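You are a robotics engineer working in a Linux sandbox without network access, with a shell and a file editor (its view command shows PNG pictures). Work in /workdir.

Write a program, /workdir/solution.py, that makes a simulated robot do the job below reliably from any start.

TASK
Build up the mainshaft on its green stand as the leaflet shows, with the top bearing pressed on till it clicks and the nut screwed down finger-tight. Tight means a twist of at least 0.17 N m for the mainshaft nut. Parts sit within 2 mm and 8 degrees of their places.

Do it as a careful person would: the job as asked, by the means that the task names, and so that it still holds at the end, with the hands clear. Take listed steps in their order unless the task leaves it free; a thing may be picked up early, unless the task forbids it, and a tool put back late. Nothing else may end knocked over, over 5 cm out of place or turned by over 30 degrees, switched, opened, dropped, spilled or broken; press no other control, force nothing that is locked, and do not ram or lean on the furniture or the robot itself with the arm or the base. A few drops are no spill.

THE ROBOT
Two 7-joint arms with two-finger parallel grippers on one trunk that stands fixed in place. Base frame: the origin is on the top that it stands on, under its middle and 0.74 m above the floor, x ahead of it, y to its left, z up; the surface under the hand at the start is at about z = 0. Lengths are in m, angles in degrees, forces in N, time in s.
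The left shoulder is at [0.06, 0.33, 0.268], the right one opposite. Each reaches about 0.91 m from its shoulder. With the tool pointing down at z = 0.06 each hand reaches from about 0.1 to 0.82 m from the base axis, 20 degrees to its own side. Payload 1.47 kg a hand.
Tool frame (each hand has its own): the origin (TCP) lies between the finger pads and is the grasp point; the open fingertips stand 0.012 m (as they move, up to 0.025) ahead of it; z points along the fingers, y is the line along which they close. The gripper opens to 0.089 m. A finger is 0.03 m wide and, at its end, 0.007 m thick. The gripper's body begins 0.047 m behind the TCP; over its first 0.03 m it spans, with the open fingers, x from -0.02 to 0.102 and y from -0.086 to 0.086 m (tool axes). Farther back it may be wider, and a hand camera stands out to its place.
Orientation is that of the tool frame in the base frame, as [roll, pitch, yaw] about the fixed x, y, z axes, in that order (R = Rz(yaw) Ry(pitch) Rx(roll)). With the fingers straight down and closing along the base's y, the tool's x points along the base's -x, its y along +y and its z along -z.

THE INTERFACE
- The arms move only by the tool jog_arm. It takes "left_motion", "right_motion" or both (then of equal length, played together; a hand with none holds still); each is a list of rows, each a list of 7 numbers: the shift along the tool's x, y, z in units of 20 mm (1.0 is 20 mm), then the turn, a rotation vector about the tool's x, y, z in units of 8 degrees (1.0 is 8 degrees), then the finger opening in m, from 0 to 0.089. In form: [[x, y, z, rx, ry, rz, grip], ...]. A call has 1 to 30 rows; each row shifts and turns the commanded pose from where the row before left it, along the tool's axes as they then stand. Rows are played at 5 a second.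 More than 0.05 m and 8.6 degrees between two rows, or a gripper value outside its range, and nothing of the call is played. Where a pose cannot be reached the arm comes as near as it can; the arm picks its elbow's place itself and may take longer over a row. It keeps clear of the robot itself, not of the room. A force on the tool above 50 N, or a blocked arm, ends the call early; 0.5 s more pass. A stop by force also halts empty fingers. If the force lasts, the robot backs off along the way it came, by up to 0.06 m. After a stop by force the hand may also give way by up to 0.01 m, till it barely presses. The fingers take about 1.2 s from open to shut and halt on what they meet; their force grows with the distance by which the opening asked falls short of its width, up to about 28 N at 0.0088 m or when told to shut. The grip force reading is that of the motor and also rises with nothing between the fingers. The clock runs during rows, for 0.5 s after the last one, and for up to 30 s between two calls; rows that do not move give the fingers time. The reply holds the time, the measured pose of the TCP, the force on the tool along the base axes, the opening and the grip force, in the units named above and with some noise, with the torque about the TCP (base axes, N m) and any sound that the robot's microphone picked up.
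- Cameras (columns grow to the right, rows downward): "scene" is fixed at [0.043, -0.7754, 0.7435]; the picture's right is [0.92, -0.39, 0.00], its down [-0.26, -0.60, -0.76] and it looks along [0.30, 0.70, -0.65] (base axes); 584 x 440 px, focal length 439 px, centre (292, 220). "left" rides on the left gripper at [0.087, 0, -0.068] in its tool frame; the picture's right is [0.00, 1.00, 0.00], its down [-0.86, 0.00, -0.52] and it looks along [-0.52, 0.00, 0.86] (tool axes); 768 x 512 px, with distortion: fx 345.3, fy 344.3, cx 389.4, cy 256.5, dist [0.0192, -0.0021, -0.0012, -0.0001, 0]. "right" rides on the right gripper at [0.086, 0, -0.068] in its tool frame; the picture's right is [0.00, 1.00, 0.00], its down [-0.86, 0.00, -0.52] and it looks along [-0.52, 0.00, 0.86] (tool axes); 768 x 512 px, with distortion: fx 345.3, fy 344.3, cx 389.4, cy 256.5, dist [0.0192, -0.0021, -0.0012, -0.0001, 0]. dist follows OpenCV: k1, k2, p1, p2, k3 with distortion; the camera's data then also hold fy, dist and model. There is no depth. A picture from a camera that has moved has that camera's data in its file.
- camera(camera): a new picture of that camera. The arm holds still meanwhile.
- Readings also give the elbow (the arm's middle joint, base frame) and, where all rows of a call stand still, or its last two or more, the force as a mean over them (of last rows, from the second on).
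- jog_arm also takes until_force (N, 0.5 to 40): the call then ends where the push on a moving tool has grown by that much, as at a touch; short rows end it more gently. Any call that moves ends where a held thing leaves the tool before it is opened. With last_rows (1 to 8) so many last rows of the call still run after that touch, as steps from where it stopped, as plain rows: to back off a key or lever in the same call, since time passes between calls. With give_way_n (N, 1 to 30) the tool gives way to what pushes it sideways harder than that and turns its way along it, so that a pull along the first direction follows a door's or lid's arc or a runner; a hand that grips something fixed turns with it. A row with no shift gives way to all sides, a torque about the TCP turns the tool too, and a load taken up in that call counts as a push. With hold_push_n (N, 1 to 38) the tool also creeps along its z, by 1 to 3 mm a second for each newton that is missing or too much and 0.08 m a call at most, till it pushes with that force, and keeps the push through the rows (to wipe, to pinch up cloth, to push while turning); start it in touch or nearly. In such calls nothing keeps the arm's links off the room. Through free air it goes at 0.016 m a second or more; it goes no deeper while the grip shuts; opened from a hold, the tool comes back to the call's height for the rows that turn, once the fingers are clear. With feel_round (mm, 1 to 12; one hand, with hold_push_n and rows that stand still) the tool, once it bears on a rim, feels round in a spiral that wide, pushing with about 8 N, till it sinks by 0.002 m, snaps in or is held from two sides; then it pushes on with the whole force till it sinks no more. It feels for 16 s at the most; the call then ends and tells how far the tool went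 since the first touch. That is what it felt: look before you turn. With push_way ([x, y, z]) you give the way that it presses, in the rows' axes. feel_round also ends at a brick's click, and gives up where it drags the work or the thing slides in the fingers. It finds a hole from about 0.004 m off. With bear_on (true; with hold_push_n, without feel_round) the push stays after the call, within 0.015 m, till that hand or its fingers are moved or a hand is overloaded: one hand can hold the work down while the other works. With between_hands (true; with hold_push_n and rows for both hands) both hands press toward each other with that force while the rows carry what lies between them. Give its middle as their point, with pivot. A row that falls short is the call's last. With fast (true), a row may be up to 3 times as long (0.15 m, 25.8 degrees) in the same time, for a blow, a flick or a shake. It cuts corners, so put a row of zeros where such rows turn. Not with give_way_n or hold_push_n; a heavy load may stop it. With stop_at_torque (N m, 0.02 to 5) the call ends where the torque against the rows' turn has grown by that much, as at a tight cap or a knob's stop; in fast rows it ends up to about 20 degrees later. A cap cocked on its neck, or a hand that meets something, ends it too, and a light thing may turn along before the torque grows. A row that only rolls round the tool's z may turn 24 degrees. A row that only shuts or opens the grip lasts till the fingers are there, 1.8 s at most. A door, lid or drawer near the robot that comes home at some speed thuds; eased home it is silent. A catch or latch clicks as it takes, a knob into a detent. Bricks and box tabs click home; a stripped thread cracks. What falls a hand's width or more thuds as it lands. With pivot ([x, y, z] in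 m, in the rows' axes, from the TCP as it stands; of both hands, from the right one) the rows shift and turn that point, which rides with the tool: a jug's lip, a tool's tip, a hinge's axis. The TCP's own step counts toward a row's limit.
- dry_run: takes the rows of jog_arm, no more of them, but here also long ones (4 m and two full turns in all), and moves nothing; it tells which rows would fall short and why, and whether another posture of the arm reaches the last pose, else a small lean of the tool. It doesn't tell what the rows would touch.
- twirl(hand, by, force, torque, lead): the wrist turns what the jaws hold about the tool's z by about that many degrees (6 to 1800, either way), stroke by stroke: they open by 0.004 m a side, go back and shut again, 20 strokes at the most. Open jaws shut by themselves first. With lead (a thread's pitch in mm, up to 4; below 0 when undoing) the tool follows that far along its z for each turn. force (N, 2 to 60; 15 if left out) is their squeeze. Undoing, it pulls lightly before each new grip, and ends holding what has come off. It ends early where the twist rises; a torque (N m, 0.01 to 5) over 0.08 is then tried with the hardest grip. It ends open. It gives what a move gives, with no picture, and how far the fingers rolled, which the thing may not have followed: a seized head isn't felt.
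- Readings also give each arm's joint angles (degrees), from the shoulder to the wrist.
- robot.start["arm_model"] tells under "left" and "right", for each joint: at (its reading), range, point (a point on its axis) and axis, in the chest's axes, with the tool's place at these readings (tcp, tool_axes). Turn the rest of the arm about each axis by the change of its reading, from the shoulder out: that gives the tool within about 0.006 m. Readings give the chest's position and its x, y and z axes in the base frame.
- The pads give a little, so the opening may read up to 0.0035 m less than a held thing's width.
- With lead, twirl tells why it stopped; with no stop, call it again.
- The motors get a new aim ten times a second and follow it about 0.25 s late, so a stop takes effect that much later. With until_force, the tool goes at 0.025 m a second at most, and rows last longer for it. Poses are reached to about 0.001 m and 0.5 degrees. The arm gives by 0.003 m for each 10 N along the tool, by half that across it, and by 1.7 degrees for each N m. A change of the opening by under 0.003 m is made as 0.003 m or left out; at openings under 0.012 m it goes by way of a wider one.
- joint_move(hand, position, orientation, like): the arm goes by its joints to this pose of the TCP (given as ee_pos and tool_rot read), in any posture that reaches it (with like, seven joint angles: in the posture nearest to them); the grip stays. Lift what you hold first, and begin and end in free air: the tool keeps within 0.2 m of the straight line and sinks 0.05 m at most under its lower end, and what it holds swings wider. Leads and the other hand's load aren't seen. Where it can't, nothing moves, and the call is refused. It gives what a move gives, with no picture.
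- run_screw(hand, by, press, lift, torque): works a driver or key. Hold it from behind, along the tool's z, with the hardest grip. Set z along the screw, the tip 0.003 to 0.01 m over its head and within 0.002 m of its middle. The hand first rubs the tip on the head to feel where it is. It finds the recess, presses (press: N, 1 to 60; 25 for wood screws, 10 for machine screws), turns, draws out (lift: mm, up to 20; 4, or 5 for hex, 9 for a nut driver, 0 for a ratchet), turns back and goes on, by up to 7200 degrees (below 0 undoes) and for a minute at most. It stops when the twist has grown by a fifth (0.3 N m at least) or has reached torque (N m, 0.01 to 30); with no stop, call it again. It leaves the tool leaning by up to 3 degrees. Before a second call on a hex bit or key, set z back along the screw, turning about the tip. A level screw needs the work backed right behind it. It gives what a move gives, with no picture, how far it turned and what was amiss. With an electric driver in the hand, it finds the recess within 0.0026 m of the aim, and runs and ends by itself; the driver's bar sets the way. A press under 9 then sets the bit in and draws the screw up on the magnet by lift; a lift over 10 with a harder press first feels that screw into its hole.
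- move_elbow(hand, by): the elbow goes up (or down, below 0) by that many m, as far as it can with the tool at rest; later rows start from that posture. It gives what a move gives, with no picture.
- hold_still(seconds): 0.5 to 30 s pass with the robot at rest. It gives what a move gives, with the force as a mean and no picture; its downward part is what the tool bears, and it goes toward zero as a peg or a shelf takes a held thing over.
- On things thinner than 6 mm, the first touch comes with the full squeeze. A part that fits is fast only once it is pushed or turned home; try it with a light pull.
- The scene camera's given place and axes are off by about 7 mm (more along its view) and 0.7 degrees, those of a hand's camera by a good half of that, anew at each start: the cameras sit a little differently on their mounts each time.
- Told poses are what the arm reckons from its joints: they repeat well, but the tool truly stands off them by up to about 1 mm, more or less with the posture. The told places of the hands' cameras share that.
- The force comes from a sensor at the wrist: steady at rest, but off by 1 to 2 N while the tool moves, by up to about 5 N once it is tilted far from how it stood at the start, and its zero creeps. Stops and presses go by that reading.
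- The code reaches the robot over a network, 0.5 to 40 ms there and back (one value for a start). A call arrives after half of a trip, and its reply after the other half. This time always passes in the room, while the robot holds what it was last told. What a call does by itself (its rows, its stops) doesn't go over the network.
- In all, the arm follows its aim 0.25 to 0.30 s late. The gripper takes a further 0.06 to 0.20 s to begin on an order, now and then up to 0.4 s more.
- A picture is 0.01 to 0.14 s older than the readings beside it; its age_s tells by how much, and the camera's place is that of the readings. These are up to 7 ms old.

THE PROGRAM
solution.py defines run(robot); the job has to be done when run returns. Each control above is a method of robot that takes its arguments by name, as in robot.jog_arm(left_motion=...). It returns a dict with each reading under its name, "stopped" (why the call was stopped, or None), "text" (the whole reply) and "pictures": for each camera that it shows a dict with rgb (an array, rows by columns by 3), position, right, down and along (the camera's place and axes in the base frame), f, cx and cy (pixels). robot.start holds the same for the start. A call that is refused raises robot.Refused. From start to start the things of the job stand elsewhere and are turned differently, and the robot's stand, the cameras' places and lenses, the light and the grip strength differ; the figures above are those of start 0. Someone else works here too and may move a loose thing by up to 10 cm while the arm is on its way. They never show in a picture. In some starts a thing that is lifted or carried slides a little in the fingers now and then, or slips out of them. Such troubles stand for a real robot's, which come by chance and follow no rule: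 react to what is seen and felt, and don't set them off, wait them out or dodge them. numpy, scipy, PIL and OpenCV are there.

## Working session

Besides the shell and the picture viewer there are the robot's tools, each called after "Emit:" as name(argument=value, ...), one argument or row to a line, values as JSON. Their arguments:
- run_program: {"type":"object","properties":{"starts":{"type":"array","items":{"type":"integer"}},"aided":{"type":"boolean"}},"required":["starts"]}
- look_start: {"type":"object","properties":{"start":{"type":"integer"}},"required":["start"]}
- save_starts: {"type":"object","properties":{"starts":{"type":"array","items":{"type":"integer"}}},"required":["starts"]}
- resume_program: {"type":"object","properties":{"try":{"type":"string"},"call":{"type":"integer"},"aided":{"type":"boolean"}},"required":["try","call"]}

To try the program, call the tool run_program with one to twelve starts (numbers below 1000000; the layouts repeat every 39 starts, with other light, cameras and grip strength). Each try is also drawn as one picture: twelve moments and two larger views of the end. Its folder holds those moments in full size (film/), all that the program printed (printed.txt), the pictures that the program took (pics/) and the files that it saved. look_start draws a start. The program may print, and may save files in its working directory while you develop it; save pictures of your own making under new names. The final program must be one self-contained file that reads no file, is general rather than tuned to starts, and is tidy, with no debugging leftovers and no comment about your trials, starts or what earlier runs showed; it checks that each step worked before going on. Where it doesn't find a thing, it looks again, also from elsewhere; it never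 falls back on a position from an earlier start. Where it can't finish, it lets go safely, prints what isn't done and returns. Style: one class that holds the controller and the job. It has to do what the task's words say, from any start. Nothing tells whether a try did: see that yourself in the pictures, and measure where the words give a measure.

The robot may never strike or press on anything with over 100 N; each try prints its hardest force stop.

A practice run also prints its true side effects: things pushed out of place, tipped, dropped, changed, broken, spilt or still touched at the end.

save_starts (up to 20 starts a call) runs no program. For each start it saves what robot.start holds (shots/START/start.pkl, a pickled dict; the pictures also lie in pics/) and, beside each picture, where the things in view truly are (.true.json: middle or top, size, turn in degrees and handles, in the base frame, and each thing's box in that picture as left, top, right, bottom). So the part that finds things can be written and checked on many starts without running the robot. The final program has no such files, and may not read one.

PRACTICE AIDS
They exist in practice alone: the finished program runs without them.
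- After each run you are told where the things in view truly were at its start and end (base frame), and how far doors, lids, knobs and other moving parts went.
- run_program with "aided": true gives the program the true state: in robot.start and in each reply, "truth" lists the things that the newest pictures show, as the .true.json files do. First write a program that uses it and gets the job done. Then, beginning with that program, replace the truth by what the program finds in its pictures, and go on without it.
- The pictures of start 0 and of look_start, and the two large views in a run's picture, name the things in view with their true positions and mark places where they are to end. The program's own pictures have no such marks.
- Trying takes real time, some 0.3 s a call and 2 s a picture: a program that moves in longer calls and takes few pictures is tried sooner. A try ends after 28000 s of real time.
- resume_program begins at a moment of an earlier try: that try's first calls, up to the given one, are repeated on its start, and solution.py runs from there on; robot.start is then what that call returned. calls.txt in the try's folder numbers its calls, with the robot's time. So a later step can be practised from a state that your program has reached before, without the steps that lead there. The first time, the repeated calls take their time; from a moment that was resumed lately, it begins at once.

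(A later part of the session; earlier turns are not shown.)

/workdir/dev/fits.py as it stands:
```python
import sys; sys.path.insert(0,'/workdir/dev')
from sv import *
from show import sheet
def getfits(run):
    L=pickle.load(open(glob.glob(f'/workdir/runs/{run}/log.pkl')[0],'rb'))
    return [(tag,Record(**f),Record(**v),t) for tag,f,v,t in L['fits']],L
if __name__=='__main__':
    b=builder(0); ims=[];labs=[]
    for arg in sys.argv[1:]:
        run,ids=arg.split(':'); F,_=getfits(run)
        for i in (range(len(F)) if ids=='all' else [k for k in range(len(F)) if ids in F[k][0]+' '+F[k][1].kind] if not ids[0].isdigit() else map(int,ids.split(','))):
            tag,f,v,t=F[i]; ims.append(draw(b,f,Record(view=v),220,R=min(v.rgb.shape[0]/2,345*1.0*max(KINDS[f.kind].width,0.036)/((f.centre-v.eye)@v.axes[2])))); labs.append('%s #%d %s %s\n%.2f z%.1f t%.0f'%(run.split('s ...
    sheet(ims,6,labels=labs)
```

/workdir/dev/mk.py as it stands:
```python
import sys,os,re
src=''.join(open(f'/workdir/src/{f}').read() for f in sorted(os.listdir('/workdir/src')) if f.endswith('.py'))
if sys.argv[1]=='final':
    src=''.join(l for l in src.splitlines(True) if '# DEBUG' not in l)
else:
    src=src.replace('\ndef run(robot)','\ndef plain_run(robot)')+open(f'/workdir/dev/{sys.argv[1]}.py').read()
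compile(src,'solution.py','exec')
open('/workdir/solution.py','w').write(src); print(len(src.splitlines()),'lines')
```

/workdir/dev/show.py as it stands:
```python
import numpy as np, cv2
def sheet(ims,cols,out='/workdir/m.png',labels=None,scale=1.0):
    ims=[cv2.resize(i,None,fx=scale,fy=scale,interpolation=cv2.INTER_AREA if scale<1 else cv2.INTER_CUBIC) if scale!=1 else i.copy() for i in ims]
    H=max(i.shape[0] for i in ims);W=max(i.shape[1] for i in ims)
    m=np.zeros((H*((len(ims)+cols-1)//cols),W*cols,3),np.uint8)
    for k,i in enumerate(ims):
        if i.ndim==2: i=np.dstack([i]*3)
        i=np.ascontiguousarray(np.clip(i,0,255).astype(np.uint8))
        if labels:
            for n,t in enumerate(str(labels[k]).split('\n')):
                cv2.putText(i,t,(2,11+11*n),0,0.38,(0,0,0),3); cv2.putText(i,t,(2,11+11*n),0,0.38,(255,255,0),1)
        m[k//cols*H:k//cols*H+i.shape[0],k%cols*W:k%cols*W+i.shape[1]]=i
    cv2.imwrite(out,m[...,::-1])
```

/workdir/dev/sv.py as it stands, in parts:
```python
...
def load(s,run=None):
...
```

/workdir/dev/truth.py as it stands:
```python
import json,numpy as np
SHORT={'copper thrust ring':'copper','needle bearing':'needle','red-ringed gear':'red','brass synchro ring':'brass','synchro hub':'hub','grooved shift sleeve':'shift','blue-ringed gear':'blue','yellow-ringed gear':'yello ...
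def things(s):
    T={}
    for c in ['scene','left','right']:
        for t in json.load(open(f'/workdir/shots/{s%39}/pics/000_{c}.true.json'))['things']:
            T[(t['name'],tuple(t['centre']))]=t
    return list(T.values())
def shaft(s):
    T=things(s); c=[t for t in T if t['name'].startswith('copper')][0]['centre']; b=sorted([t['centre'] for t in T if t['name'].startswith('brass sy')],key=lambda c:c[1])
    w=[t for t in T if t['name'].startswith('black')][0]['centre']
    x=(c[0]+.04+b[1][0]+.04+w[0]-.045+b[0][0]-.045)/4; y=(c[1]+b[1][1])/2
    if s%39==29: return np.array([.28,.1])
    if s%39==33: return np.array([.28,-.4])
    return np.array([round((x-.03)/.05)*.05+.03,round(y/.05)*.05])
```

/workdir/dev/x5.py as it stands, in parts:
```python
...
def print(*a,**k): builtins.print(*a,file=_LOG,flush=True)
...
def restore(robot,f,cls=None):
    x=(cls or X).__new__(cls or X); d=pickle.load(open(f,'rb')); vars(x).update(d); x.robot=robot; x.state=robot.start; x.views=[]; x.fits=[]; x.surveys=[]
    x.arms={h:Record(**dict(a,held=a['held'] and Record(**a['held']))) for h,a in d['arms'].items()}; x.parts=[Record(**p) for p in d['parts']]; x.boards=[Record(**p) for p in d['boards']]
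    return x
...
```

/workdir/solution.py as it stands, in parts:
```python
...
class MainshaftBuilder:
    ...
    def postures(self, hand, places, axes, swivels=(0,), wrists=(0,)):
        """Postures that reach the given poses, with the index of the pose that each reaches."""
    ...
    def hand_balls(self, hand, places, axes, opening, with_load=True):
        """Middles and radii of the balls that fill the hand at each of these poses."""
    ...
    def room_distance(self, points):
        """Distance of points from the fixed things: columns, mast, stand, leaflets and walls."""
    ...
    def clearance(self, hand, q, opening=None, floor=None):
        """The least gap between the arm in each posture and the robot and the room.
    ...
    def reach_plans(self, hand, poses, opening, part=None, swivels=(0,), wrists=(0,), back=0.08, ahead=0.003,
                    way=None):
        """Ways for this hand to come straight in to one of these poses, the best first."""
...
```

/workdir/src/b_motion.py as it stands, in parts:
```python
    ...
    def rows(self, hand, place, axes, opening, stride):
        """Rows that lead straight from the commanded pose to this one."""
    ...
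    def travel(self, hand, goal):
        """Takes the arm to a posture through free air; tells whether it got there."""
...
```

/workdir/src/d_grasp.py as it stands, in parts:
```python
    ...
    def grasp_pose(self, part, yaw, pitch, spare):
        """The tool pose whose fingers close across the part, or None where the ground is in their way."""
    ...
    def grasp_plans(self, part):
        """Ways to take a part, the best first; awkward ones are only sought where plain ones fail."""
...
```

```bash
cd /workdir && cat > dev/lg2.sh <<'EOF'
grep -v -e gauge -e GAUGE -e PEEK -e ' sight ' -e closed -e 'STOP.*sank' -e ' held ' $1 | awk '/on shaft/{if(n++%2)next} {print}' | sed 's/stopped in row . (.* hand): //; s/; the commanded pose is now the measured one//; s/it sank and bears again, or is held from two sides/SANK/; s/np.float64//g; s/the .* tool went since the first touch//; s/ F \[.*//; s/{.left.*}//' | cut -c1-${2:-150}
EOF
sh dev/lg2.sh runs/027_start28/log.txt 330 | head -120
```

```text
== copper 0.0
tip right [ 230.3 -251.5  197.1] [(0.44), (0.44), (0.44), (0.44)]
survey 20 views 64.4  2 boards
  blue 325 -299 17 t15 0.94; copper 195 -362 19 t0 0.91; yellow 55 -111 8 t0 0.89; green 387 -418 16 t0 0.87; bearing 317 -645 7 t0 0.86; brass 187 -139 20 t0 0.84; washer 271 34 19 t0 0.83; red 365 33 22 t0 0.79; brass 282 -443 20 t0 0.77; nut 144 -224 6 t0 0.81; needle 81 110 14 t10 0.70; needle 55 -414 13 t0 0.71; shift 349 -
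plan right 285 -28 0.018 1.86 [ -20.  -42.  -26.  169.    0.   72. -141.]
  lower 136.0 -> 136.5 r 230.0 -256.4 160.3 
  #3 on shaft -1.2 0.6/0.86 copper [ 229.7 -251.8   54.8] tilt 1 score 0.86
== needle 130.3
no way True right [ -96.  -28.  -28.  164.   -1.   80. -161.]
no way True right [-97. -27.  28. 163.   2.  80. 163.]
no way True right [ -64.  -34.  -51.  162.  -13.   82. -153.]
no way True right [ -23.  -35.  -50.  162.  -24.   87. -166.]
no way True right [-129.  -33.   51.  161.   14.   83.  155.]
no way True right [-132.  -28.   -1.  166.   10.   81. -168.]
refused right [-118.9  -19.5  -18.1  154.2  -81.3   22.1  -76.3] [ -98.   -4.  -32.  155. -171.  -55.   13.] it found no way there; nothing moved
refused right [-118.9  -19.5  -18.1  154.2  -81.3   22.1  -76.3] [ -98.   -4.  -32.  155. -171.  -55.   13.] it found no way there; nothing moved
refused right [-118.9  -19.5  -18.1  154.2  -81.3   22.1  -76.3] [ -98.   -4.  -32.  155. -171.  -55.   13.] it found no way there; nothing moved
refused right [-118.9  -19.5  -18.1  154.2  -81.3   22.1  -76.3] [ -98.   -4.  -32.  155. -171.  -55.   13.] it found no way there; nothing moved
no way False right [ -98.   -4.  -32.  155. -171.  -55.   13.]
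Mishap: no way was found to the needle bearing.
== needle 172.6
survey 14 views 215.5  2 boards
  blue 323 -298 17 t15 1.05; bearing 318 -644 7 t0 0.97; green 387 -417 16 t0 0.90; yellow 53 -111 8 t0 0.87; nut 143 -222 10 t0 0.84; brass 282 -442 20 t0 0.82; washer 271 34 19 t0 0.80; needle 80 110 13 t9 0.78; red 366 34 22 t0 0.72; needle 55 -413 13 t0 0.80; brass 186 -139 20 t0 0.69; spacer 317 -64 15 t0 0.66; shift 348 -1
no way True right [ -97.  -28.  -28.  164.   -1.   80. -161.]
no way True right [-96. -27.  28. 163.   2.  80. 163.]
no way True right [ -64.  -35.  -51.  162.  -13.   82. -153.]
no way True right [ -23.  -35.  -50.  162.  -24.   87. -166.]
no way True right [-129.  -34.   51.  161.   14.   83.  155.]
Mishap: no way was found to the needle bearing.
== needle 261.6
survey 15 views 314.9  2 boards
  bearing 318 -644 7 t0 1.08; green 388 -417 16 t0 1.02; blue 325 -297 18 t14 1.00; washer 270 34 19 t0 0.81; brass 282 -443 20 t0 0.80; red 365 34 22 t0 0.78; nut 145 -223 6 t0 0.80; yellow 56 -110 8 t0 0.76; brass 187 -138 20 t0 0.75; needle 53 -412 9 t0 0.81; hub 200 -640 9 t0 0.65; spacer 318 -61 15 t0 0.61; shift 350 -157 2
no way True right [-97. -26.  28. 164.   2.  79. 163.]
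no way True right [ -86.  -25.  -28.  163.   -3.   79. -166.]
no way True right [ -54.  -32.  -51.  161.  -15.   82. -158.]
no way True right [-129.  -33.   51.  162.   14.   82.  156.]
no way True right [ -23.  -34.  -50.  162.  -24.   86. -167.]
Mishap: no way was found to the needle bearing.
== needle 375.8
survey 15 views 427.7  2 boards
  blue 324 -297 17 t14 1.01; bearing 318 -644 7 t0 0.98; green 387 -418 16 t0 0.92; brass 282 -443 20 t0 0.91; washer 271 34 19 t0 0.80; shift 349 -157 21 t0 0.79; nut 144 -223 6 t0 0.81; yellow 53 -110 6 t10 0.73; brass 186 -139 20 t0 0.71; needle 54 -411 13 t0 0.80; red 365 33 22 t0 0.68; spacer 319 -65 11 t0 0.65; needle 82 1
no way True right [ -97.  -29.  -28.  164.   -2.   80. -161.]
no way True right [-96. -28.  28. 164.   2.  80. 163.]
no way True right [ -65.  -35.  -51.  162.  -14.   83. -153.]
no way True right [ -23.  -36.  -50.  162.  -24.   87. -166.]
no way True right [-129.  -34.   51.  162.   15.   83.  155.]
Mishap: no way was found to the needle bearing.
== needle 473.5
survey 15 views 522.6  2 boards
  blue 325 -298 17 t15 1.06; bearing 318 -644 7 t0 1.03; green 388 -417 16 t0 0.98; red 365 33 22 t0 0.88; washer 271 33 19 t0 0.82; brass 283 -443 20 t0 0.80; needle 54 -413 13 t0 0.79; yellow 53 -110 8 t0 0.72; brass 186 -139 20 t0 0.71; needle 79 108 13 t0 0.69; shift 350 -157 21 t0 0.66; spacer 318 -62 15 t0 0.65; nut 144 -2
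no way True right [ -97.  -28.  -28.  164.   -1.   80. -161.]
no way True right [-97. -27.  28. 163.   2.  80. 163.]
no way True right [ -64.  -35.  -51.  162.  -14.   82. -153.]
no way True right [ -23.  -35.  -50.  162.  -24.   87. -166.]
no way True right [-129.  -34.   51.  161.   14.   83.  155.]
no way True right [-132.  -28.   -1.  166.   10.   81. -168.]
Mishap: no way was found to the needle bearing.
== needle 574.0
survey 14 views 618.5  2 boards
  blue 324 -298 17 t15 1.04; yellow 54 -111 8 t0 0.97; bearing 318 -643 7 t0 0.96; brass 282 -443 20 t0 0.84; red 365 33 22 t0 0.80; nut 143 -224 6 t0 0.85; green 386 -418 16 t0 0.76; needle 53 -413 13 t0 0.80; brass 186 -139 20 t0 0.73; washer 271 33 19 t0 0.72; shift 348 -157 21 t0 0.69; spacer 317 -64 15 t0 0.67; hub 200 -640
no way True right [ -97.  -28.  -28.  164.   -1.   80. -162.]
no way True right [-97. -27.  28. 163.   2.  80. 163.]
no way True right [ -64.  -34.  -51.  162.  -14.   82. -154.]
no way True right [ -23.  -35.  -50.  162.  -24.   87. -166.]
no way True right [-129.  -34.   51.  161.   14.   83.  155.]
no way True right [-133.  -28.   -1.  166.   10.   81. -169.]
Mishap: no way was found to the needle bearing.
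== needle 670.7
survey 15 views 729.2  2 boards
  blue 324 -297 17 t15 1.09; yellow 54 -111 8 t0 1.04; green 387 -417 16 t0 0.95; bearing 318 -644 7 t0 0.95; needle 79 109 13 t0 0.88; brass 282 -442 20 t0 0.81; shift 348 -157 21 t0 0.80; nut 143 -224 6 t0 0.81; washer 271 33 19 t0 0.75; red 365 34 22 t0 0.72; needle 54 -410 9 t0 0.83; brass 187 -139 20 t0 0.68; spacer 317 -63
plan right 285 0 0.018 0.24 [ 87.   3.   0. 133.   0.  44. -18.]
  lower 127.1 -> 127.6 r 229.1 -251.8 165.6 
  #8 on shaft 0.2 0.4/0.73 needle [ 230.  -251.9   71.2] tilt 2 score 0.73
== red 791.1
plan right 135 0 0.018 0.29 [ 50.   9.   0. 125.  -0.  46.  95.]
  lower 135.0 -> 134.8 r 230.3 -250.8 164.9 
  #13 on shaft -1.1 0.7/0.75 red [ 229.6 -251.8   69.9] tilt 1 score 0.75
== brass 844.6
plan right 150 0 0.018 0.19 [-27. -37.  -0. 168.   0.  49.   3.]
  lower 143.5 -> 143.6 r 229.4 -251.0 165.2 
  #18 on shaft 0.8 1.2/0.74 brass [ 229.1 -251.9   81.8] tilt 1 score 0.74
== hub 891.6
plan right 135 0 0.018 0.03 [-66. -14.   0. 153.   0.  41. -21.]
  lower 132.9 -> 174.5 r 233.7 -249.8 206.7 TOUCH
  lower 132.9 -> 171.5 r 233.3 -248.4 203.7 TOUCH
  lower 132.9 -> 175.4 r 233.7 -250.4 207.6 TOUCH
  lower 132.9 -> 170.4 r 233.3 -248.6 202.7 TOUCH
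  lower 132.9 -> 171.8 r 232.9 -248.5 204.0 TOUCH
  lower 132.9 -> 131.8 r 233.3 -248.8 164.0 
  #23 on shaft -0.4 0.2/0.44 hub [ 230.1 -251.5   92.6] tilt 1 score 0.44
== shift 963.3
plan right 210 0 0.018 0.02 [ 31. -16.  -0. 153.   0.  44.   1.]
  lower 130.6 -> 129.8 r 230.1 -251.3 164.2 
  #28 on shaft 9.1 1.0/0.46 shift [ 229.4 -251.   102.1] tilt 11 score 0.69
take off right [-0.7  0.  -0.7] -0.8 1.12 [ 83. -49.   3. 159. -37. 106. -49.]
  lower 79.0 -> 82.8 r 233.0 -247.4 112.4 TOUCH
  #31 on shaft 0.1 0.7/0.64 shift [ 229.6 -251.8   93.1] tilt 1 score 0.64
== brass 1080.8
plan right 240 0 0.018 0.41 [ 56. -44.  -0. 172.   0.  52.  -4.]
  lower 143.1 -> 142.1 r 228.4 -251.3 164.0 
  #36 on shaft 0.5 0.4/0.75 brass [ 229.8 -251.6  105.5] tilt 0 score 0.75
== needle 1128.2
no way True right [-96. -27.  28. 164.   2.  79. 163.]
no way True right [ -97.  -28.  -28.  165.   -2.   79. -162.]
no way True right [ -65.  -34.  -51.  163.  -14.   82. -154.]
no way True right [ -23.  -35.  -50.  163.  -24.   86. -166.]
no way True right [-129.  -33.   51.  162.   15.   82.  155.]
Mishap: no way was found to the needle bearing.
== needle 1159.5
survey 15 views 1207.4  2 boards
  green 388 -418 16 t0 1.05; blue 324 -297 17 t15 1.03; nut 145 -223 6 t0 0.94; yellow 53 -110 8 t0 0.83; washer 271 34 19 t0 0.81; bearing 315 -645 7 t0 0.80; spacer 318 -64 15 t0 0.69; needle 488 -362 12 t17 0.55
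plan right 150 0 0.018 0.33 [  3.  -8.  -9. 153.  14.  21.  11.]
Mishap: the needle bearing is not where it was seen.
== needle 1226.2
survey 15 views 1275.5  2 boards
  blue 324 -297 18 t15 1.10; yellow 53 -112 4 t0 0.91; washer 270 34 19 t0 0.90; bearing 318 -644 7 t0 0.90; green 387 -417 16 t0 0.82; needle 55 -413 13 t0 0.80; spacer 318 -62 15 t0 0.64; nut 144 -224 6 t0 0.66
no way True right [ -97.  -28.  -28.  164.   -1.   80. -161.]
no way True right [-96. -27.  28. 163.   2.  80. 163.]
no way True right [ -64.  -35.  -51.  162.  -14.   82. -153.]
no way True right [ -23.  -35.  -50.  162.  -24.   87. -166.]
```

```bash
cd /workdir && ls runs/027_start28/ck_* | head -4; awk '$2>128 && $2<140' runs/027_start28/calls.txt | head -8
cat > dev/x5_tail.py <<'EOF'

def run(robot):
    x=restore(robot,'/workdir/runs/027_start28/ck_00130.3_step_needle.pkl')
    part=[p for p in x.parts if p.kind=='needle' and p.centre[1]<-0.3][0]
    plans=x.grasp_plans(part)
    print(len(plans))
    for p in plans[:40]: print(p.hand,p.yaw,p.pitch,p.spare,round(p.cost,2),p.hover.round())
    p=plans[0]; print(x.travel('right',p.hover))
    r=robot.dry_run(right_motion=x.rows('right',p.place,p.axes,p.opening,0.01)); print(r)
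    for pitch in (0,-15,-28,-40,-55,-70,15):
        out=[]
        for yaw in range(0,360,30):
            pose=x.grasp_pose(part,yaw,pitch,0.018)
            if pose is None: out.append('-'); continue
            start,rot=x.arms['right'].aim
            tw=Rotation.from_matrix(rot.T@pose.axes).as_rotvec()
            r=robot.dry_run(right_motion=[[*map(float,rot.T@(pose.place-start)/0.02),*map(float,np.degrees(tw)/8),0.049]])
            print(pitch,yaw,r['text'].replace('\n',' | ')[:400])
EOF
cat dev/x4.py dev/x5_tail.py > dev/x5.py; python dev/mk.py x5
```

```text
runs/027_start28/ck_00000.0_step_copper.pkl
runs/027_start28/ck_00104.6_lead_copper.pkl
runs/027_start28/ck_00130.3_step_needle.pkl
runs/027_start28/ck_00172.6_step_needle.pkl
84 130.3 s joint_move
85 130.3 s camera
86 135.5 s joint_move
87 138.7 s joint_move
88 138.7 s dry_run
1678 lines
```

Emit:
resume_program(
  try="027_start28",
  call=85,
  aided=true,
)

```text
start 28: the program ran to its end; ended at 139 s after 87 calls; force stops 0; side effects: none; picture: runs/028_start28/film.png
truly, at the start (base frame, m): copper thrust ring middle [0.195, -0.361, 0.019], turned -88.0 degrees; needle bearing middle [0.08, 0.108, 0.013], turned -134.0 degrees; red-ringed gear middle [0.367, 0.032, 0.022], turned -122.0 degrees; brass synchro ring middle [0.187, -0.138, 0.02], turned -57.0 degrees; synchro hub middle [0.202, -0.64, 0.009], turned 13.0 degrees; grooved shift sleeve middle [0.35, -0.156, 0.021], turned -152.0 degrees; brass synchro ring middle [0.284, -0.442, 0.02], turned -22.0 degrees; needle bearing middle [0.055, -0.413, 0.013], turned 33.0 degrees; blue-ringed gear middle [0.325, -0.297, 0.017], turned 63.0 degrees; yellow-ringed gear middle [0.054, -0.11, 0.009], turned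 -171.0 degrees; distance sleeve middle [0.319, -0.064, 0.015], turned 55.0 degrees; green-ringed gear middle [0.389, -0.417, 0.017], turned -78.0 degrees; black lock washer middle [0.272, 0.032, 0.019], turned 53.0 degrees; mainshaft bearing middle [0.319, -0.644, 0.007], turned -92.0 degrees; mainshaft nut middle [0.144, -0.223, 0.007], turned -65.0 degrees
truly, at the end (base frame, m): copper thrust ring middle [0.23, -0.25, 0.056], turned -128.0 degrees; needle bearing middle [0.08, 0.108, 0.013], turned -134.0 degrees; red-ringed gear middle [0.367, 0.032, 0.022], turned -122.0 degrees; brass synchro ring middle [0.187, -0.138, 0.02], turned -57.0 degrees; grooved shift sleeve middle [0.35, -0.156, 0.021], turned -152.0 degrees; brass synchro ring middle [0.284, -0.442, 0.02], turned -22.0 degrees; needle bearing middle [0.055, -0.413, 0.013], turned 33.0 degrees; blue-ringed gear middle [0.325, -0.297, 0.017], turned 63.0 degrees; yellow-ringed gear middle [0.054, -0.11, 0.009], turned -171.0 degrees; distance sleeve middle [0.319, -0.064, 0.015], turned 55.0 degrees; green-ringed gear middle [0.389, -0.417, 0.017], turned -78.0 degrees; black lock washer middle [0.272, 0.032, 0.019], turned 53.0 degrees; mainshaft nut middle [0.144, -0.223, 0.007], turned -65.0 degrees; right gear board middle [0.284, -0.442, 0.009], turned -88.0 degrees; flange nut middle [0.24, 0.386, 0.082], turned -90.0 degrees; pump cover middle [0.24, 0.33, 0.069], turned -90.0 degrees
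```

```bash
cd /workdir && head -30 runs/028_start28/log.txt | cut -c1-100; sed -n '41,44p' runs/028_start28/log.txt | cut -c1-900; tail -84 runs/028_start28/log.txt | cut -c1-330 | awk 'NR%7==1'
```

```text
61
right 225 -40 0.018 2.95 [ -96.  -28.  -28.  164.   -1.   80. -161.]
right 225 -40 0.018 2.95 [ -96.  -28.  -28.  164.   -1.   80. -161.]
right 225 -40 0.018 2.95 [ -96.  -28.  -28.  164.   -1.   80. -161.]
right 225 -40 0.018 2.97 [ -76.  -37.  -50.  164.  -12.   81. -149.]
right 225 -40 0.018 2.97 [ -76.  -37.  -50.  164.  -12.   81. -149.]
right 225 -40 0.018 2.97 [ -76.  -37.  -50.  164.  -12.   81. -149.]
right 300 -40 0.018 2.97 [-97. -27.  28. 163.   2.  80. 163.]
right 300 -40 0.018 2.97 [-97. -27.  28. 163.   2.  80. 163.]
right 300 -40 0.018 2.97 [-97. -27.  28. 163.   2.  80. 163.]
right 240 -40 0.018 3.05 [ -85.  -26.  -28.  162.   -3.   80. -165.]
right 240 -40 0.018 3.05 [ -85.  -26.  -28.  162.   -3.   80. -165.]
right 240 -40 0.018 3.05 [ -85.  -26.  -28.  162.   -3.   80. -165.]
right 315 -40 0.018 3.11 [-85. -30.  28. 165.   0.  80. 159.]
right 315 -40 0.018 3.11 [-85. -30.  28. 165.   0.  80. 159.]
right 315 -40 0.018 3.11 [-85. -30.  28. 165.   0.  80. 159.]
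right 240 -40 0.018 3.13 [ -64.  -34.  -51.  162.  -13.   82. -153.]
right 240 -40 0.018 3.13 [ -64.  -34.  -51.  162.  -13.   82. -153.]
right 240 -40 0.018 3.13 [ -64.  -34.  -51.  162.  -13.   82. -153.]
right 285 -40 0.018 3.16 [-107.  -25.   28.  162.    4.   80.  167.]
right 285 -40 0.018 3.16 [-107.  -25.   28.  162.    4.   80.  167.]
right 285 -40 0.018 3.16 [-107.  -25.   28.  162.    4.   80.  167.]
right 300 -40 0.018 3.24 [-118.  -36.   51.  163.   13.   82.  151.]
right 300 -40 0.018 3.24 [-118.  -36.   51.  163.   13.   82.  151.]
right 300 -40 0.018 3.24 [-118.  -36.   51.  163.   13.   82.  151.]
right 255 -40 0.018 3.32 [ -53.  -33.  -51.  161.  -15.   83. -157.]
right 255 -40 0.018 3.32 [ -53.  -33.  -51.  161.  -15.   83. -157.]
right 255 -40 0.018 3.32 [ -53.  -33.  -51.  161.  -15.   83. -157.]
right 270 -40 0.018 3.45 [ -42.  -32.  -51.  160.  -18.   84. -161.]
right 270 -40 0.018 3.45 [ -42.  -32.  -51.  160.  -18.   84. -161.]
right 315 -40 0.018 3.62 [-106.  -39.   50.  165.   12.   81.  147.]
True
{'stopped': None, 'text': "right hand would fall short: row 3, 4, 5, 6, 7, 8, 9 (row 3: the arm would meet the robot's body; short by 0.009 m and 0.0 degrees; no clear posture reaches the last pose from here)", 'right hand would fall short': "row 3, 4, 5, 6, 7, 8, 9 (row 3: the arm would meet the robot's body; short by 0.009 m and 0.0 degrees; no clear posture reaches the last pose from here)", 'truth': [{'name': 'copper thrust ring', 'centre': [0.23, -0.25, 0.056], 'size': [0.042, 0.042, 0.004], 'yaw': -128.0, 'tilt': 0, 'foot_top_z': [0.054, 0.058]}, {'name': 'needle bearing', 'centre': [0.08, 0.108, 0.013], 'size': [0.031, 0.031, 0.026], 'yaw': -134.0, 'tilt': 0, 'foot_top_z': [0.0, 0.026]}, {'name': 'red-ringed gear', 'centre': [0.367, 0.032, 0.022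], 'size': [0.057, 0.057, 0.026], 'yaw': -122.0, 'tilt': 0, 'foot_top_z': [0.009, 0.035]}, {'name': 'brass synchro ring', 'centre': [0.187
0 0 right hand would fall short: row 1 (row 1: the arm would meet the robot's body; short by 0.065 m and 108.0 degrees; no clear posture reaches the last pose from here)
0 0 right hand would fall short: row 1 (row 1: the arm would meet the robot's body; short by 0.065 m and 108.0 degrees; no clear posture reaches the last pose from here)
0 210 right hand would fall short: row 1 (row 1: the arm would meet the robot's body; short by 0.068 m and 36.0 degrees; no clear posture reaches the last pose from here)
-15 60 right hand would fall short: row 1 (row 1: the arm would meet the robot's body; short by 0.07 m and 139.0 degrees; no clear posture reaches the last pose from here)
-15 270 right hand would fall short: row 1 (row 1: the arm would meet the robot's body; short by 0.068 m and 42.0 degrees; no clear posture reaches the last pose from here)
-28 120 right hand would fall short: row 1 (row 1: the arm would meet the robot's body; short by 0.07 m and 88.0 degrees; no clear posture reaches the last pose from here)
-28 330 right hand would fall short: row 1 (row 1: the arm would meet the robot's body; short by 0.051 m and 65.0 degrees; no clear posture reaches the last pose from here)
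-40 180 right hand would fall short: row 1 (row 1: the arm would meet the robot's body; short by 0.069 m and 38.0 degrees; no clear posture reaches the last pose from here)
-55 30 right hand would fall short: row 1 (row 1: the arm would meet the robot's body; short by 0.062 m and 108.0 degrees; no clear posture reaches the last pose from here)
-55 240 right hand would fall short: row 1 (row 1: the arm would meet the robot's body; short by 0.051 m and 13.0 degrees; no clear posture reaches the last pose from here; it does with the tool turned by [-12.0, 0.0, -9.0] degrees about the base axes)
-70 90 right hand would fall short: row 1 (row 1: the arm would meet the robot's body; short by 0.088 m and 121.0 degrees; no clear posture reaches the last pose from here)
-70 300 right hand would fall short: row 1 (row 1: the arm would meet the robot's body; short by 0.011 m and 10.0 degrees; no clear posture reaches the last pose from here; it does with the tool turned by [11.0, 2.0, -10.0] degrees about the base axes)
15 150 right hand would fall short: row 1 (row 1: the arm would meet the robot's body; short by 0.069 m and 76.0 degrees; no clear posture reaches the last pose from here)
```

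```bash
cd /workdir && tail -84 runs/028_start28/log.txt | grep -v 'no clear posture reaches the last pose from here)$' | sed "s/right hand would fall short: row 1 (row 1: the arm would//; s/no clear posture reaches the last pose from here/NONE/; s/degrees//g; s/about the base axes//" | cut -c1-200; tail -84 runs/028_start28/log.txt | awk '$1==-70||$1==-55' | sed "s/right hand would fall short: row 1 (row 1: the arm would//; s/no clear posture.*//" | cut -c1-90
```

```text
-40 270  meet the robot's body; short by 0.005 m and 3.0 ; NONE; it does with the tool turned by [11.0, 8.0, 7.0]  )
-55 240  meet the robot's body; short by 0.051 m and 13.0 ; NONE; it does with the tool turned by [-12.0, 0.0, -9.0]  )
-55 270 every row is in reach
-55 300  meet the robot's body; short by 0.018 m and 15.0 ; NONE; it does with the tool turned by [24.0, 0.0, -17.0]  )
-70 240  meet the robot's body; short by 0.033 m and 13.0 ; NONE; it does with the tool turned by [3.0, 4.0, 14.0]  )
-70 270 every row is in reach
-70 300  meet the robot's body; short by 0.011 m and 10.0 ; NONE; it does with the tool turned by [11.0, 2.0, -10.0]  )
-55 0  meet the robot's body; short by 0.054 m and 78.0 degrees; 
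-55 30  meet the robot's body; short by 0.062 m and 108.0 degrees; 
-55 60  meet the robot's body; short by 0.084 m and 145.0 degrees; 
-55 90  meet the robot's body; short by 0.082 m and 118.0 degrees; 
-55 120  meet the robot's body; short by 0.079 m and 92.0 degrees; 
-55 150  meet the robot's body; short by 0.075 m and 65.0 degrees; 
-55 180  meet the robot's body; short by 0.071 m and 40.0 degrees; 
-55 210  meet the robot's body; short by 0.066 m and 17.0 degrees; 
-55 240  meet the robot's body; short by 0.051 m and 13.0 degrees; 
-55 270 every row is in reach
-55 300  meet the robot's body; short by 0.018 m and 15.0 degrees; 
-55 330  meet the robot's body; short by 0.04 m and 47.0 degrees; 
-70 0  meet the robot's body; short by 0.058 m and 79.0 degrees; 
-70 30  meet the robot's body; short by 0.067 m and 109.0 degrees; 
-70 60  meet the robot's body; short by 0.091 m and 148.0 degrees; 
-70 90  meet the robot's body; short by 0.088 m and 121.0 degrees; 
-70 120  meet the robot's body; short by 0.085 m and 95.0 degrees; 
-70 150  meet the robot's body; short by 0.08 m and 69.0 degrees; 
-70 180  meet the robot's body; short by 0.075 m and 45.0 degrees; 
-70 210  meet the robot's body; short by 0.066 m and 26.0 degrees; 
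-70 240  meet the robot's body; short by 0.033 m and 13.0 degrees; 
-70 270 every row is in reach
-70 300  meet the robot's body; short by 0.011 m and 10.0 degrees; 
-70 330  meet the robot's body; short by 0.041 m and 46.0 degrees; 
```

View /workdir/runs/028_start28/film.png

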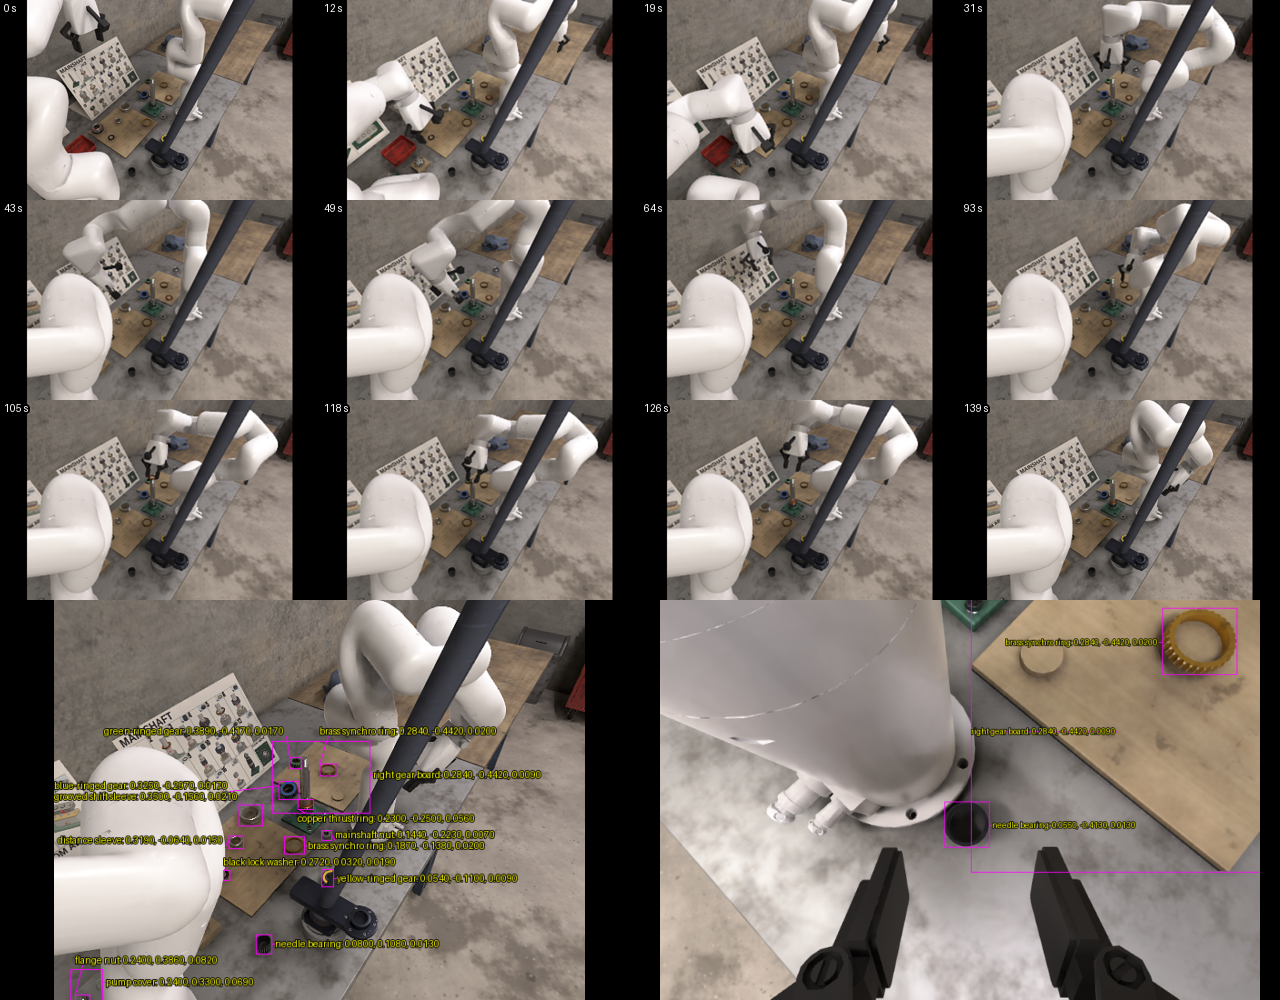

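```bash
cd /workdir && cat dev/offline.py | head -40; cat > t.py <<'EOF'
import sys,pickle,types,os
os.chdir('/tmp'); sys.path.insert(0,'/workdir')
import solution as S, numpy as np
rob=types.SimpleNamespace(start=pickle.load(open('/workdir/shots/28/start.pkl','rb')))
x=S.restore(rob,'/workdir/runs/027_start28/ck_00130.3_step_needle.pkl')
part=[p for p in x.parts if p.kind=='needle' and p.centre[1]<-0.3][0]
print(x.arms['right'].range)
for pitch in (-40,-55,-70):
  for yaw in (240,255,270,285):
    pose=x.grasp_pose(part,yaw,pitch,0.018)
    balls,r=x.hand_balls('right',pose.place[None],pose.axes[None],0.049)
    g=x.room_distance(balls)[0]-r
    q,i=x.postures('right',pose.place,pose.axes,(0,-30,30,-60,60),(0,))
    print(pitch,yaw,'cost %.2f'%pose.cost,'gap body %.0f fingers %.0f'%(1000*g[:12].min(),1000*g[12:].min()),[(list(a.round()),round(1000*c)) for a,c in zip(q,x.clearance('right',q,0.049))] if len(q) else None)
    print('     ',[(round(p.cost,2)) for p in x.reach_plans('right',[pose],0.049,part,(0,-30,30,-60,60),(0,))])
EOF
python t.py | sed 's/np.float64//g; s/[()]//g; s/\.0,/,/g' | cut -c1-330
```

```text
import sys,pickle,types,time; sys.path.insert(0,'/workdir/dev')
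import numpy as np
from truth import *
src=''.join(open(f'/workdir/src/{f}').read() for f in sorted(__import__('os').listdir('/workdir/src')) if f.endswith('.py'))
exec(compile(src,'src','exec'),globals())
class Fake:
    class Refused(Exception): pass
    def __init__(s,st): s.start=st
def truth_part(t):
    return Record(kind=SHORT[t['name']],centre=np.array(t['centre']),axis=UP.copy(),mark=np.array([np.cos(np.radians(t['yaw'])),np.sin(np.radians(t['yaw'])),0]),tilt=t['tilt'])
def builder(s):
    b=MainshaftBuilder(Fake(pickle.load(open(f'/workdir/shots/{s%39}/start.pkl','rb'))))
    return b
[[-175.  175.]
 [-116.  118.]
 [-175.  175.]
 [  -3.  181.]
 [-175.  175.]
 [ -95.  178.]
 [-175.  175.]]
-40 240 cost 0.67 gap body 7 fingers 12 [[-83, -13, -30, 170, -0, 61, -170.0], 72, [-58, -20, -60, 170, -12, 62, -160.0], 72, [-164, -20, 60, 169, 25, 65, 169.0], 33]
      [2.75, 2.83]
-40 255 cost 0.67 gap body 6 fingers 17 [[-47, -19, -60, 169, -15, 63, -164.0], 74, [-154, -18, 60, 169, 20, 64, 167.0], 35]
      [3.02, 4.94]
-40 270 cost 0.67 gap body 6 fingers 19 [[-38, -18, -60, 169, -18, 64, -166.0], 74, [-145, -18, 60, 169, 16, 63, 165.0], 35]
      [3.15, 3.87]
-40 285 cost 0.67 gap body 6 fingers 15 [[-109, -12, 30, 170, 2, 61, 171.0], 58, [-28, -19, -60, 169, -22, 65, -168.0], 74, [-135, -19, 60, 169, 13, 62, 162.0], 32]
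      [2.86, 3.18, 3.26]
-55 240 cost 0.92 gap body 38 fingers 14 [[-47, 19, -60, 157, 22, 73, 168.0], 93]
      []
-55 255 cost 0.92 gap body 39 fingers 20 [[-36, 20, -60, 156, 19, 73, 165.0], 92, [-167, 20, 60, 156, -13, 71, -163.0], 61]
      []
-55 270 cost 0.92 gap body 40 fingers 23 [[-26, 20, -60, 156, 15, 72, 164.0], 92, [-156, 20, 60, 156, -17, 72, -165.0], 65]
      []
-55 285 cost 0.92 gap body 39 fingers 17 [[-15, 19, -60, 157, 11, 70, 163.0], 93, [-146, 19, 60, 156, -20, 73, -166.0], 69]
      []
-70 240 cost 1.17 gap body 69 fingers 16 [[-79, 30, -30, 145, 18, 82, 168.0], 59, [-147, 30, 30, 145, -6, 79, -166.0], 49, [-43, 58, -60, 142, 39, 99, 142.0], 27]
      [3.23, 3.57]
-70 255 cost 1.17 gap body 71 fingers 22 [[-68, 31, -30, 144, 15, 82, 167.0], 59, [-136, 31, 30, 144, -9, 81, -166.0], 49, [-31, 59, -60, 141, 36, 98, 141.0], 24]
      [3.27, 3.3, 3.61]
-70 270 cost 1.17 gap body 72 fingers 25 [[-57, 31, -30, 144, 11, 81, 166.0], 59, [-125, 31, 30, 144, -13, 82, -167.0], 50, [-20, 59, -60, 141, 34, 95, 139.0], 21, [-162, 59, 60, 141, -35, 97, -139.0], 13]
      [3.26, 3.31, 3.71, 4.35]
-70 285 cost 1.17 gap body 70 fingers 19 [[-46, 30, -30, 145, 7, 80, 166.0], 59, [-114, 30, 30, 144, -16, 82, -168.0], 51, [-7, 59, -60, 142, 32, 93, 137.0], 19, [-151, 58, 60, 141, -37, 98, -141.0], 16]
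      [3.21, 3.35, 3.83, 4.13]
```

```bash
cd /workdir && for s in 1 17 33; do echo "#### $s"; sh dev/lg2.sh runs/027_start$s/log.txt 120 | grep -v -e '^  lower' | grep -B4 -A1 -e Mishap -e 'take off' -e 'put down' -e STOP -e heard | grep -v '^survey' | cut -c1-120; done | head -150
```

```text
#### 1
plan left 120 15 0.007 5.26 [ 48. -10.  -1. 148.  12.  45. -23.]
plan left 90 -55 0.018 5.38 [  25.  -20.   -4.  171.   88.   49. -144.]
plan right 270 8 0.018 3.16 [ 65.  21.   1. 106.  -9.  75. -20.]
plan left 90 -55 0.018 5.4 [  25.  -20.   -4.  170.   88.   49. -144.]
Mishap: the distance sleeve could not be picked up.
== copper 171.3
--
  blue 170 -250 18 t17 1.01; green 482 -368 8 t0 0.99; bearing 304 -412 7 t0 0.99; yellow 215 308 18 t0 0.97; washer 324
plan left 90 -55 0.018 6.23 [  25.  -20.   -4.  171.   88.   49. -144.]
plan right 270 8 0.018 3.29 [ 65.  21.   1. 107. -10.  74. -20.]
plan left 90 -55 0.018 6.63 [  25.  -19.   -4.  170.   88.   48. -144.]
Mishap: no way was found to the distance sleeve.
== copper 291.3
--
plan right 270 8 0.018 3.06 [ 65.  21.   1. 107. -10.  74. -20.]
plan left 75 -55 0.007 5.83 [  20.   -8.   -5.  159.   72.   59. -146.]
plan right 285 0 0.007 4.04 [ 61.  15.   0. 115.  -3.  65. -42.]
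plan left 90 -55 0.018 5.28 [  25.  -20.   -4.  171.   88.   49. -144.]
Mishap: the distance sleeve could not be picked up.
== copper 446.1
  green 482 -368 8 t0 0.96; blue 170 -250 18 t17 0.96; bearing 304 -412 7 t0 0.94; yellow 214 308 18 t0 0.90; brass 310 
plan left 90 -55 0.018 5.18 [  25.  -20.   -4.  171.   88.   49. -144.]
Mishap: no way was found to the distance sleeve.
== copper 525.5
  bearing 304 -412 7 t0 1.02; green 482 -368 8 t0 0.99; yellow 215 308 18 t0 0.98; blue 170 -250 18 t16 0.97; copper 226
plan left 90 -55 0.018 5.19 [  25.  -20.   -4.  171.   88.   49. -144.]
Mishap: no way was found to the distance sleeve.
== copper 612.0
  blue 170 -250 18 t16 0.99; yellow 214 308 18 t0 0.98; green 482 -369 8 t0 0.93; bearing 304 -412 7 t0 0.92; copper 226
plan left 90 -55 0.018 5.42 [  25.  -20.   -4.  171.   88.   49. -144.]
Mishap: no way was found to the distance sleeve.
== copper 697.0
  blue 170 -250 18 t17 1.01; bearing 304 -412 7 t0 0.96; yellow 215 308 18 t0 0.95; brass 310 -203 20 t0 0.90; washer 32
plan left 90 -55 0.018 5.38 [  25.  -20.   -4.  171.   88.   49. -144.]
  put down pitch -55 l 285.3 214.1 36.2 TOUCH
plan right 225 0 0.018 0.06 [ 52. -31.  -0. 165.   0.  47.   7.]
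--
plan right 240 0 0.018 0.34 [ 45.  17.   1. 114. -16.  66.  -5.]
  #56 on shaft 1.4 1.3/0.55 needle [278.9  -0.7 116.4] tilt 1 score 0.55
== blue 1207.9
plan left 75 -40 0.018 1.92 [ 65.  15.   9. 139. -22. -14. -15.]
  put down pitch -40 l 109.9 -104.3 37.9 TOUCH
plan left 90 0 0.018 0.26 [ 84.   5.   0. 132.  -0.  44.  -6.]
--
== bearing 1462.0
plan right 150 0 0.018 0.16 [-18. -33.  -0. 168.   0.  44.  12.]
  #83 on shaft 1.8 0.0/0.77 bearing [280.1  -0.5 181.8] tilt 0 score 0.77
  on bearing r 279.4 -0.1 213.5 TOUCH
   ['heard: snap'] 1524.1
  pressed r 281.3 0.5 212.5 
--
plan right 179.81393467513223 0 0.018 0.55 [ 82. -16.   0. 156.  -0.  41.  82.]
  #95 on shaft 9.1 0.3/0.64 nut [279.8  -0.5 205.6] tilt 1 score 0.64
  twirl r 280.1 0.1 222.8 
  twirl r 279.2 -0.8 218.7 
  STOP 1750.4 the twist at the wrist rose to the torque asked for
  twirl r 280.3 0.1 218.6 the twist at the wrist rose to the torque asked for
#### 17
plan left 105 0 0.018 0.31 [ 86.  -3.   0. 142.  -0.  41.  11.]
  #23 on shaft -1.0 0.2/0.41 hub [278.8   0.1  92. ] tilt 2 score 0.41
== shift 396.5
plan left 105 0 0.018 0.02 [ 70. -27.  -0. 163.  -0.  44.  -5.]
Mishap: the shift sleeve slipped out of the fingers.
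== shift 410.6
--
  blue 442 -212 22 t0 1.06; bearing 194 -219 14 t19 1.02; green 417 -330 16 t0 1.01; yellow 212 216 18 t0 1.01; washer 3
  #27 on shaft 2.3 6.8/-0.00 shift [274.6  -4.   95.3] tilt 15 score 0.22
plan left 105 0 0.018 0.03 [ 68. -26.  -0. 162.  -0.  44.  -7.]
  #32 on shaft 10.9 3.6/0.37 shift [282.    1.2 103.9] tilt 18 score 0.70
take off left [-0.6  0.  -0.8] -0.8 1.64 [ 30.   1.  -1. 119.  43.  93.  48.]
  #35 on shaft 0.6 0.9/0.66 shift [278.8   0.8  93.6] tilt 2 score 0.66
--
plan left 150 0 0.018 0.03 [ 49. -27.  -0. 162.  -0.  45.  19.]
  #40 on shaft 1.5 1.1/0.78 brass [278.9   1.  106.5] tilt 1 score 0.78
== needle 649.7
plan right 267.28956460679217 -42 0.018 2.05 [ -34.   -1.   -3.  145.   37.   68. -148.]
  put down pitch 48 r 117.2 -81.5 35.1 TOUCH
plan left 90 0 0.018 0.14 [ 83.   0.   0. 136.  -0.  43.  -7.]
--
== bearing 1087.8
plan left 15 -28 0.018 1.38 [  74.   21.   -2.  110.   15.   44. -104.]
  #76 on shaft 1.7 0.4/0.78 bearing [279.   -0.3 181.7] tilt 1 score 0.78
  on bearing l 279.0 0.6 213.5 TOUCH
   ['heard: snap'] 1157.2
  pressed l 279.5 -1.6 212.1 
--
  felt -> 198.9 r 280.5 -0.9 228.0 
  #88 on shaft 9.2 0.2/0.75 nut [280.9  -1.1 205.7] tilt 0 score 0.75
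  twirl r 280.3 -0.2 223.1 
  twirl r 280.4 -0.0 219.6 
  STOP 1412.1 the twist at the wrist rose to the torque asked for
  twirl r 279.5 -0.5 217.7 the twist at the wrist rose to the torque asked for
#### 33
== bearing 689.7
plan right 105 0 0.018 0.02 [-74. -24.   0. 162.   0.  42.   1.]
  #63 on shaft 1.7 0.4/0.83 bearing [ 279.6 -399.9  181.7] tilt 0 score 0.83
  on bearing r 280.1 -399.7 214.3 TOUCH
   ['heard: snap'] 749.3
  pressed r 281.8 -401.5 213.2 
--
plan right 239.8543387038421 0 0.018 0.03 [ 30. -15.   0. 152.   0.  42. -30.]
  #75 on shaft 9.5 0.5/0.74 nut [ 279.5 -400.2  206. ] tilt 1 score 0.74
  twirl r 279.5 -399.3 221.6 
  twirl r 280.2 -399.4 217.1 
  STOP 949.1 the wrist has no room to roll
  twirl r 280.0 -399.5 217.1 the wrist has no room to roll
Mishap: the nut did not come tight.
== nut 951.5
  #77 on shaft 1.0 0.5/0.66 nut [ 279.7 -400.   197.5] tilt 2 score 0.66
  STOP 980.7 the twist at the wrist rose to the torque asked for
  twirl r 280.1 -400.2 219.0 the twist at the wrist rose to the torque asked for
```

```bash
cd /workdir && head -48 runs/027_start1/log.txt | sed 's/stopped in row . (.* hand): //' | cut -c1-260 | grep -v '^survey' | head -46; python dev/fits.py 027_start1:0,1,2,3,4,5,6,7,8,9,10,11
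```

```text
== copper 0.0
tip left [279.3   0.4 197.3] [np.float64(0.49), np.float64(0.49), np.float64(0.49), np.float64(0.49)]
tip right [280.1  -0.5 197.3] [np.float64(0.46), np.float64(0.45), np.float64(0.45), np.float64(0.46)]
  green 482 -369 8 t0 0.96; yellow 214 308 18 t0 0.94; bearing 304 -412 7 t0 0.93; copper 227 -117 19 t0 0.91; blue 169 -250 18 t17 0.90; brass 239 120 20 t0 0.84; washer 324 291 19 t0 0.84; brass 310 -203 20 t0 0.80; red 388 294 22 t0 0.80; spacer 277 44 15 t
plan left 90 -55 0.018 5.53 [  25.  -20.   -4.  171.   88.   49. -144.]
  #0 sight spacer [276.9  42.1  13. ] tilt 18 score 0.82
plan left 120 15 0.007 5.26 [ 48. -10.  -1. 148.  12.  45. -23.]
  #1 sight spacer [276.4  44.8  14.5] tilt 2 score 0.85
plan left 90 -55 0.018 5.38 [  25.  -20.   -4.  171.   88.   49. -144.]
  #2 sight spacer [276.8  42.3  13.9] tilt 16 score 0.81
plan right 270 8 0.018 3.16 [ 65.  21.   1. 106.  -9.  75. -20.]
  #3 sight spacer [278.   42.2  15.5] tilt 1 score 0.74
plan left 90 -55 0.018 5.4 [  25.  -20.   -4.  170.   88.   49. -144.]
  #4 sight spacer [276.9  42.4  14.2] tilt 16 score 0.83
Mishap: the distance sleeve could not be picked up.
== copper 171.3
  blue 170 -250 18 t17 1.01; green 482 -368 8 t0 0.99; bearing 304 -412 7 t0 0.99; yellow 215 308 18 t0 0.97; washer 324 290 19 t0 0.93; copper 227 -117 19 t0 0.90; brass 311 -203 20 t0 0.88; spacer 277 44 15 t0 0.85; red 388 294 22 t0 0.84; brass 239 120 20 t
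plan left 90 -55 0.018 6.23 [  25.  -20.   -4.  171.   88.   49. -144.]
  #5 sight spacer [277.   42.1  13.7] tilt 16 score 0.78
plan right 270 8 0.018 3.29 [ 65.  21.   1. 107. -10.  74. -20.]
  #6 sight spacer [278.   42.3  15.5] tilt 1 score 0.77
plan left 90 -55 0.018 6.63 [  25.  -19.   -4.  170.   88.   48. -144.]
  #7 sight spacer [277.   42.2  13.3] tilt 16 score 0.81
Mishap: no way was found to the distance sleeve.
== copper 291.3
  blue 169 -250 18 t16 1.02; green 482 -368 8 t0 0.95; bearing 304 -412 7 t0 0.94; copper 226 -117 19 t0 0.94; yellow 214 308 18 t0 0.92; brass 310 -203 20 t0 0.90; brass 238 120 20 t0 0.89; red 388 294 22 t0 0.87; washer 323 290 19 t0 0.86; shift 388 182 21 t
plan left 90 -55 0.018 5.19 [  25.  -20.   -4.  171.   88.   49. -144.]
  #8 sight spacer [276.7  42.3  14.4] tilt 16 score 0.83
plan right 270 8 0.018 3.06 [ 65.  21.   1. 107. -10.  74. -20.]
  #9 sight spacer [278.   41.1  14.4] tilt 1 score 0.76
plan left 75 -55 0.007 5.83 [  20.   -8.   -5.  159.   72.   59. -146.]
  #10 sight spacer [275.9  42.2  12.3] tilt 16 score 0.82
plan right 285 0 0.007 4.04 [ 61.  15.   0. 115.  -3.  65. -42.]
  #11 sight spacer [277.9  43.3  16. ] tilt 1 score 0.76
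plan left 90 -55 0.018 5.28 [  25.  -20.   -4.  171.   88.   49. -144.]
  #12 sight spacer [276.8  42.1  13.5] tilt 18 score 0.79
Mishap: the distance sleeve could not be picked up.
== copper 446.1
  green 482 -368 8 t0 0.96; blue 170 -250 18 t17 0.96; bearing 304 -412 7 t0 0.94; yellow 214 308 18 t0 0.90; brass 310 -203 20 t0 0.88; copper 226 -117 19 t0 0.87; washer 324 290 19 t0 0.84; shift 387 182 21 t0 0.82; red 388 294 22 t0 0.82; brass 239 120 20 t
plan left 90 -55 0.018 5.18 [  25.  -20.   -4.  171.   88.   49. -144.]
  #13 sight spacer [277.   41.6  11.5] tilt 17 score 0.81
Mishap: no way was found to the distance sleeve.
== copper 525.5
```

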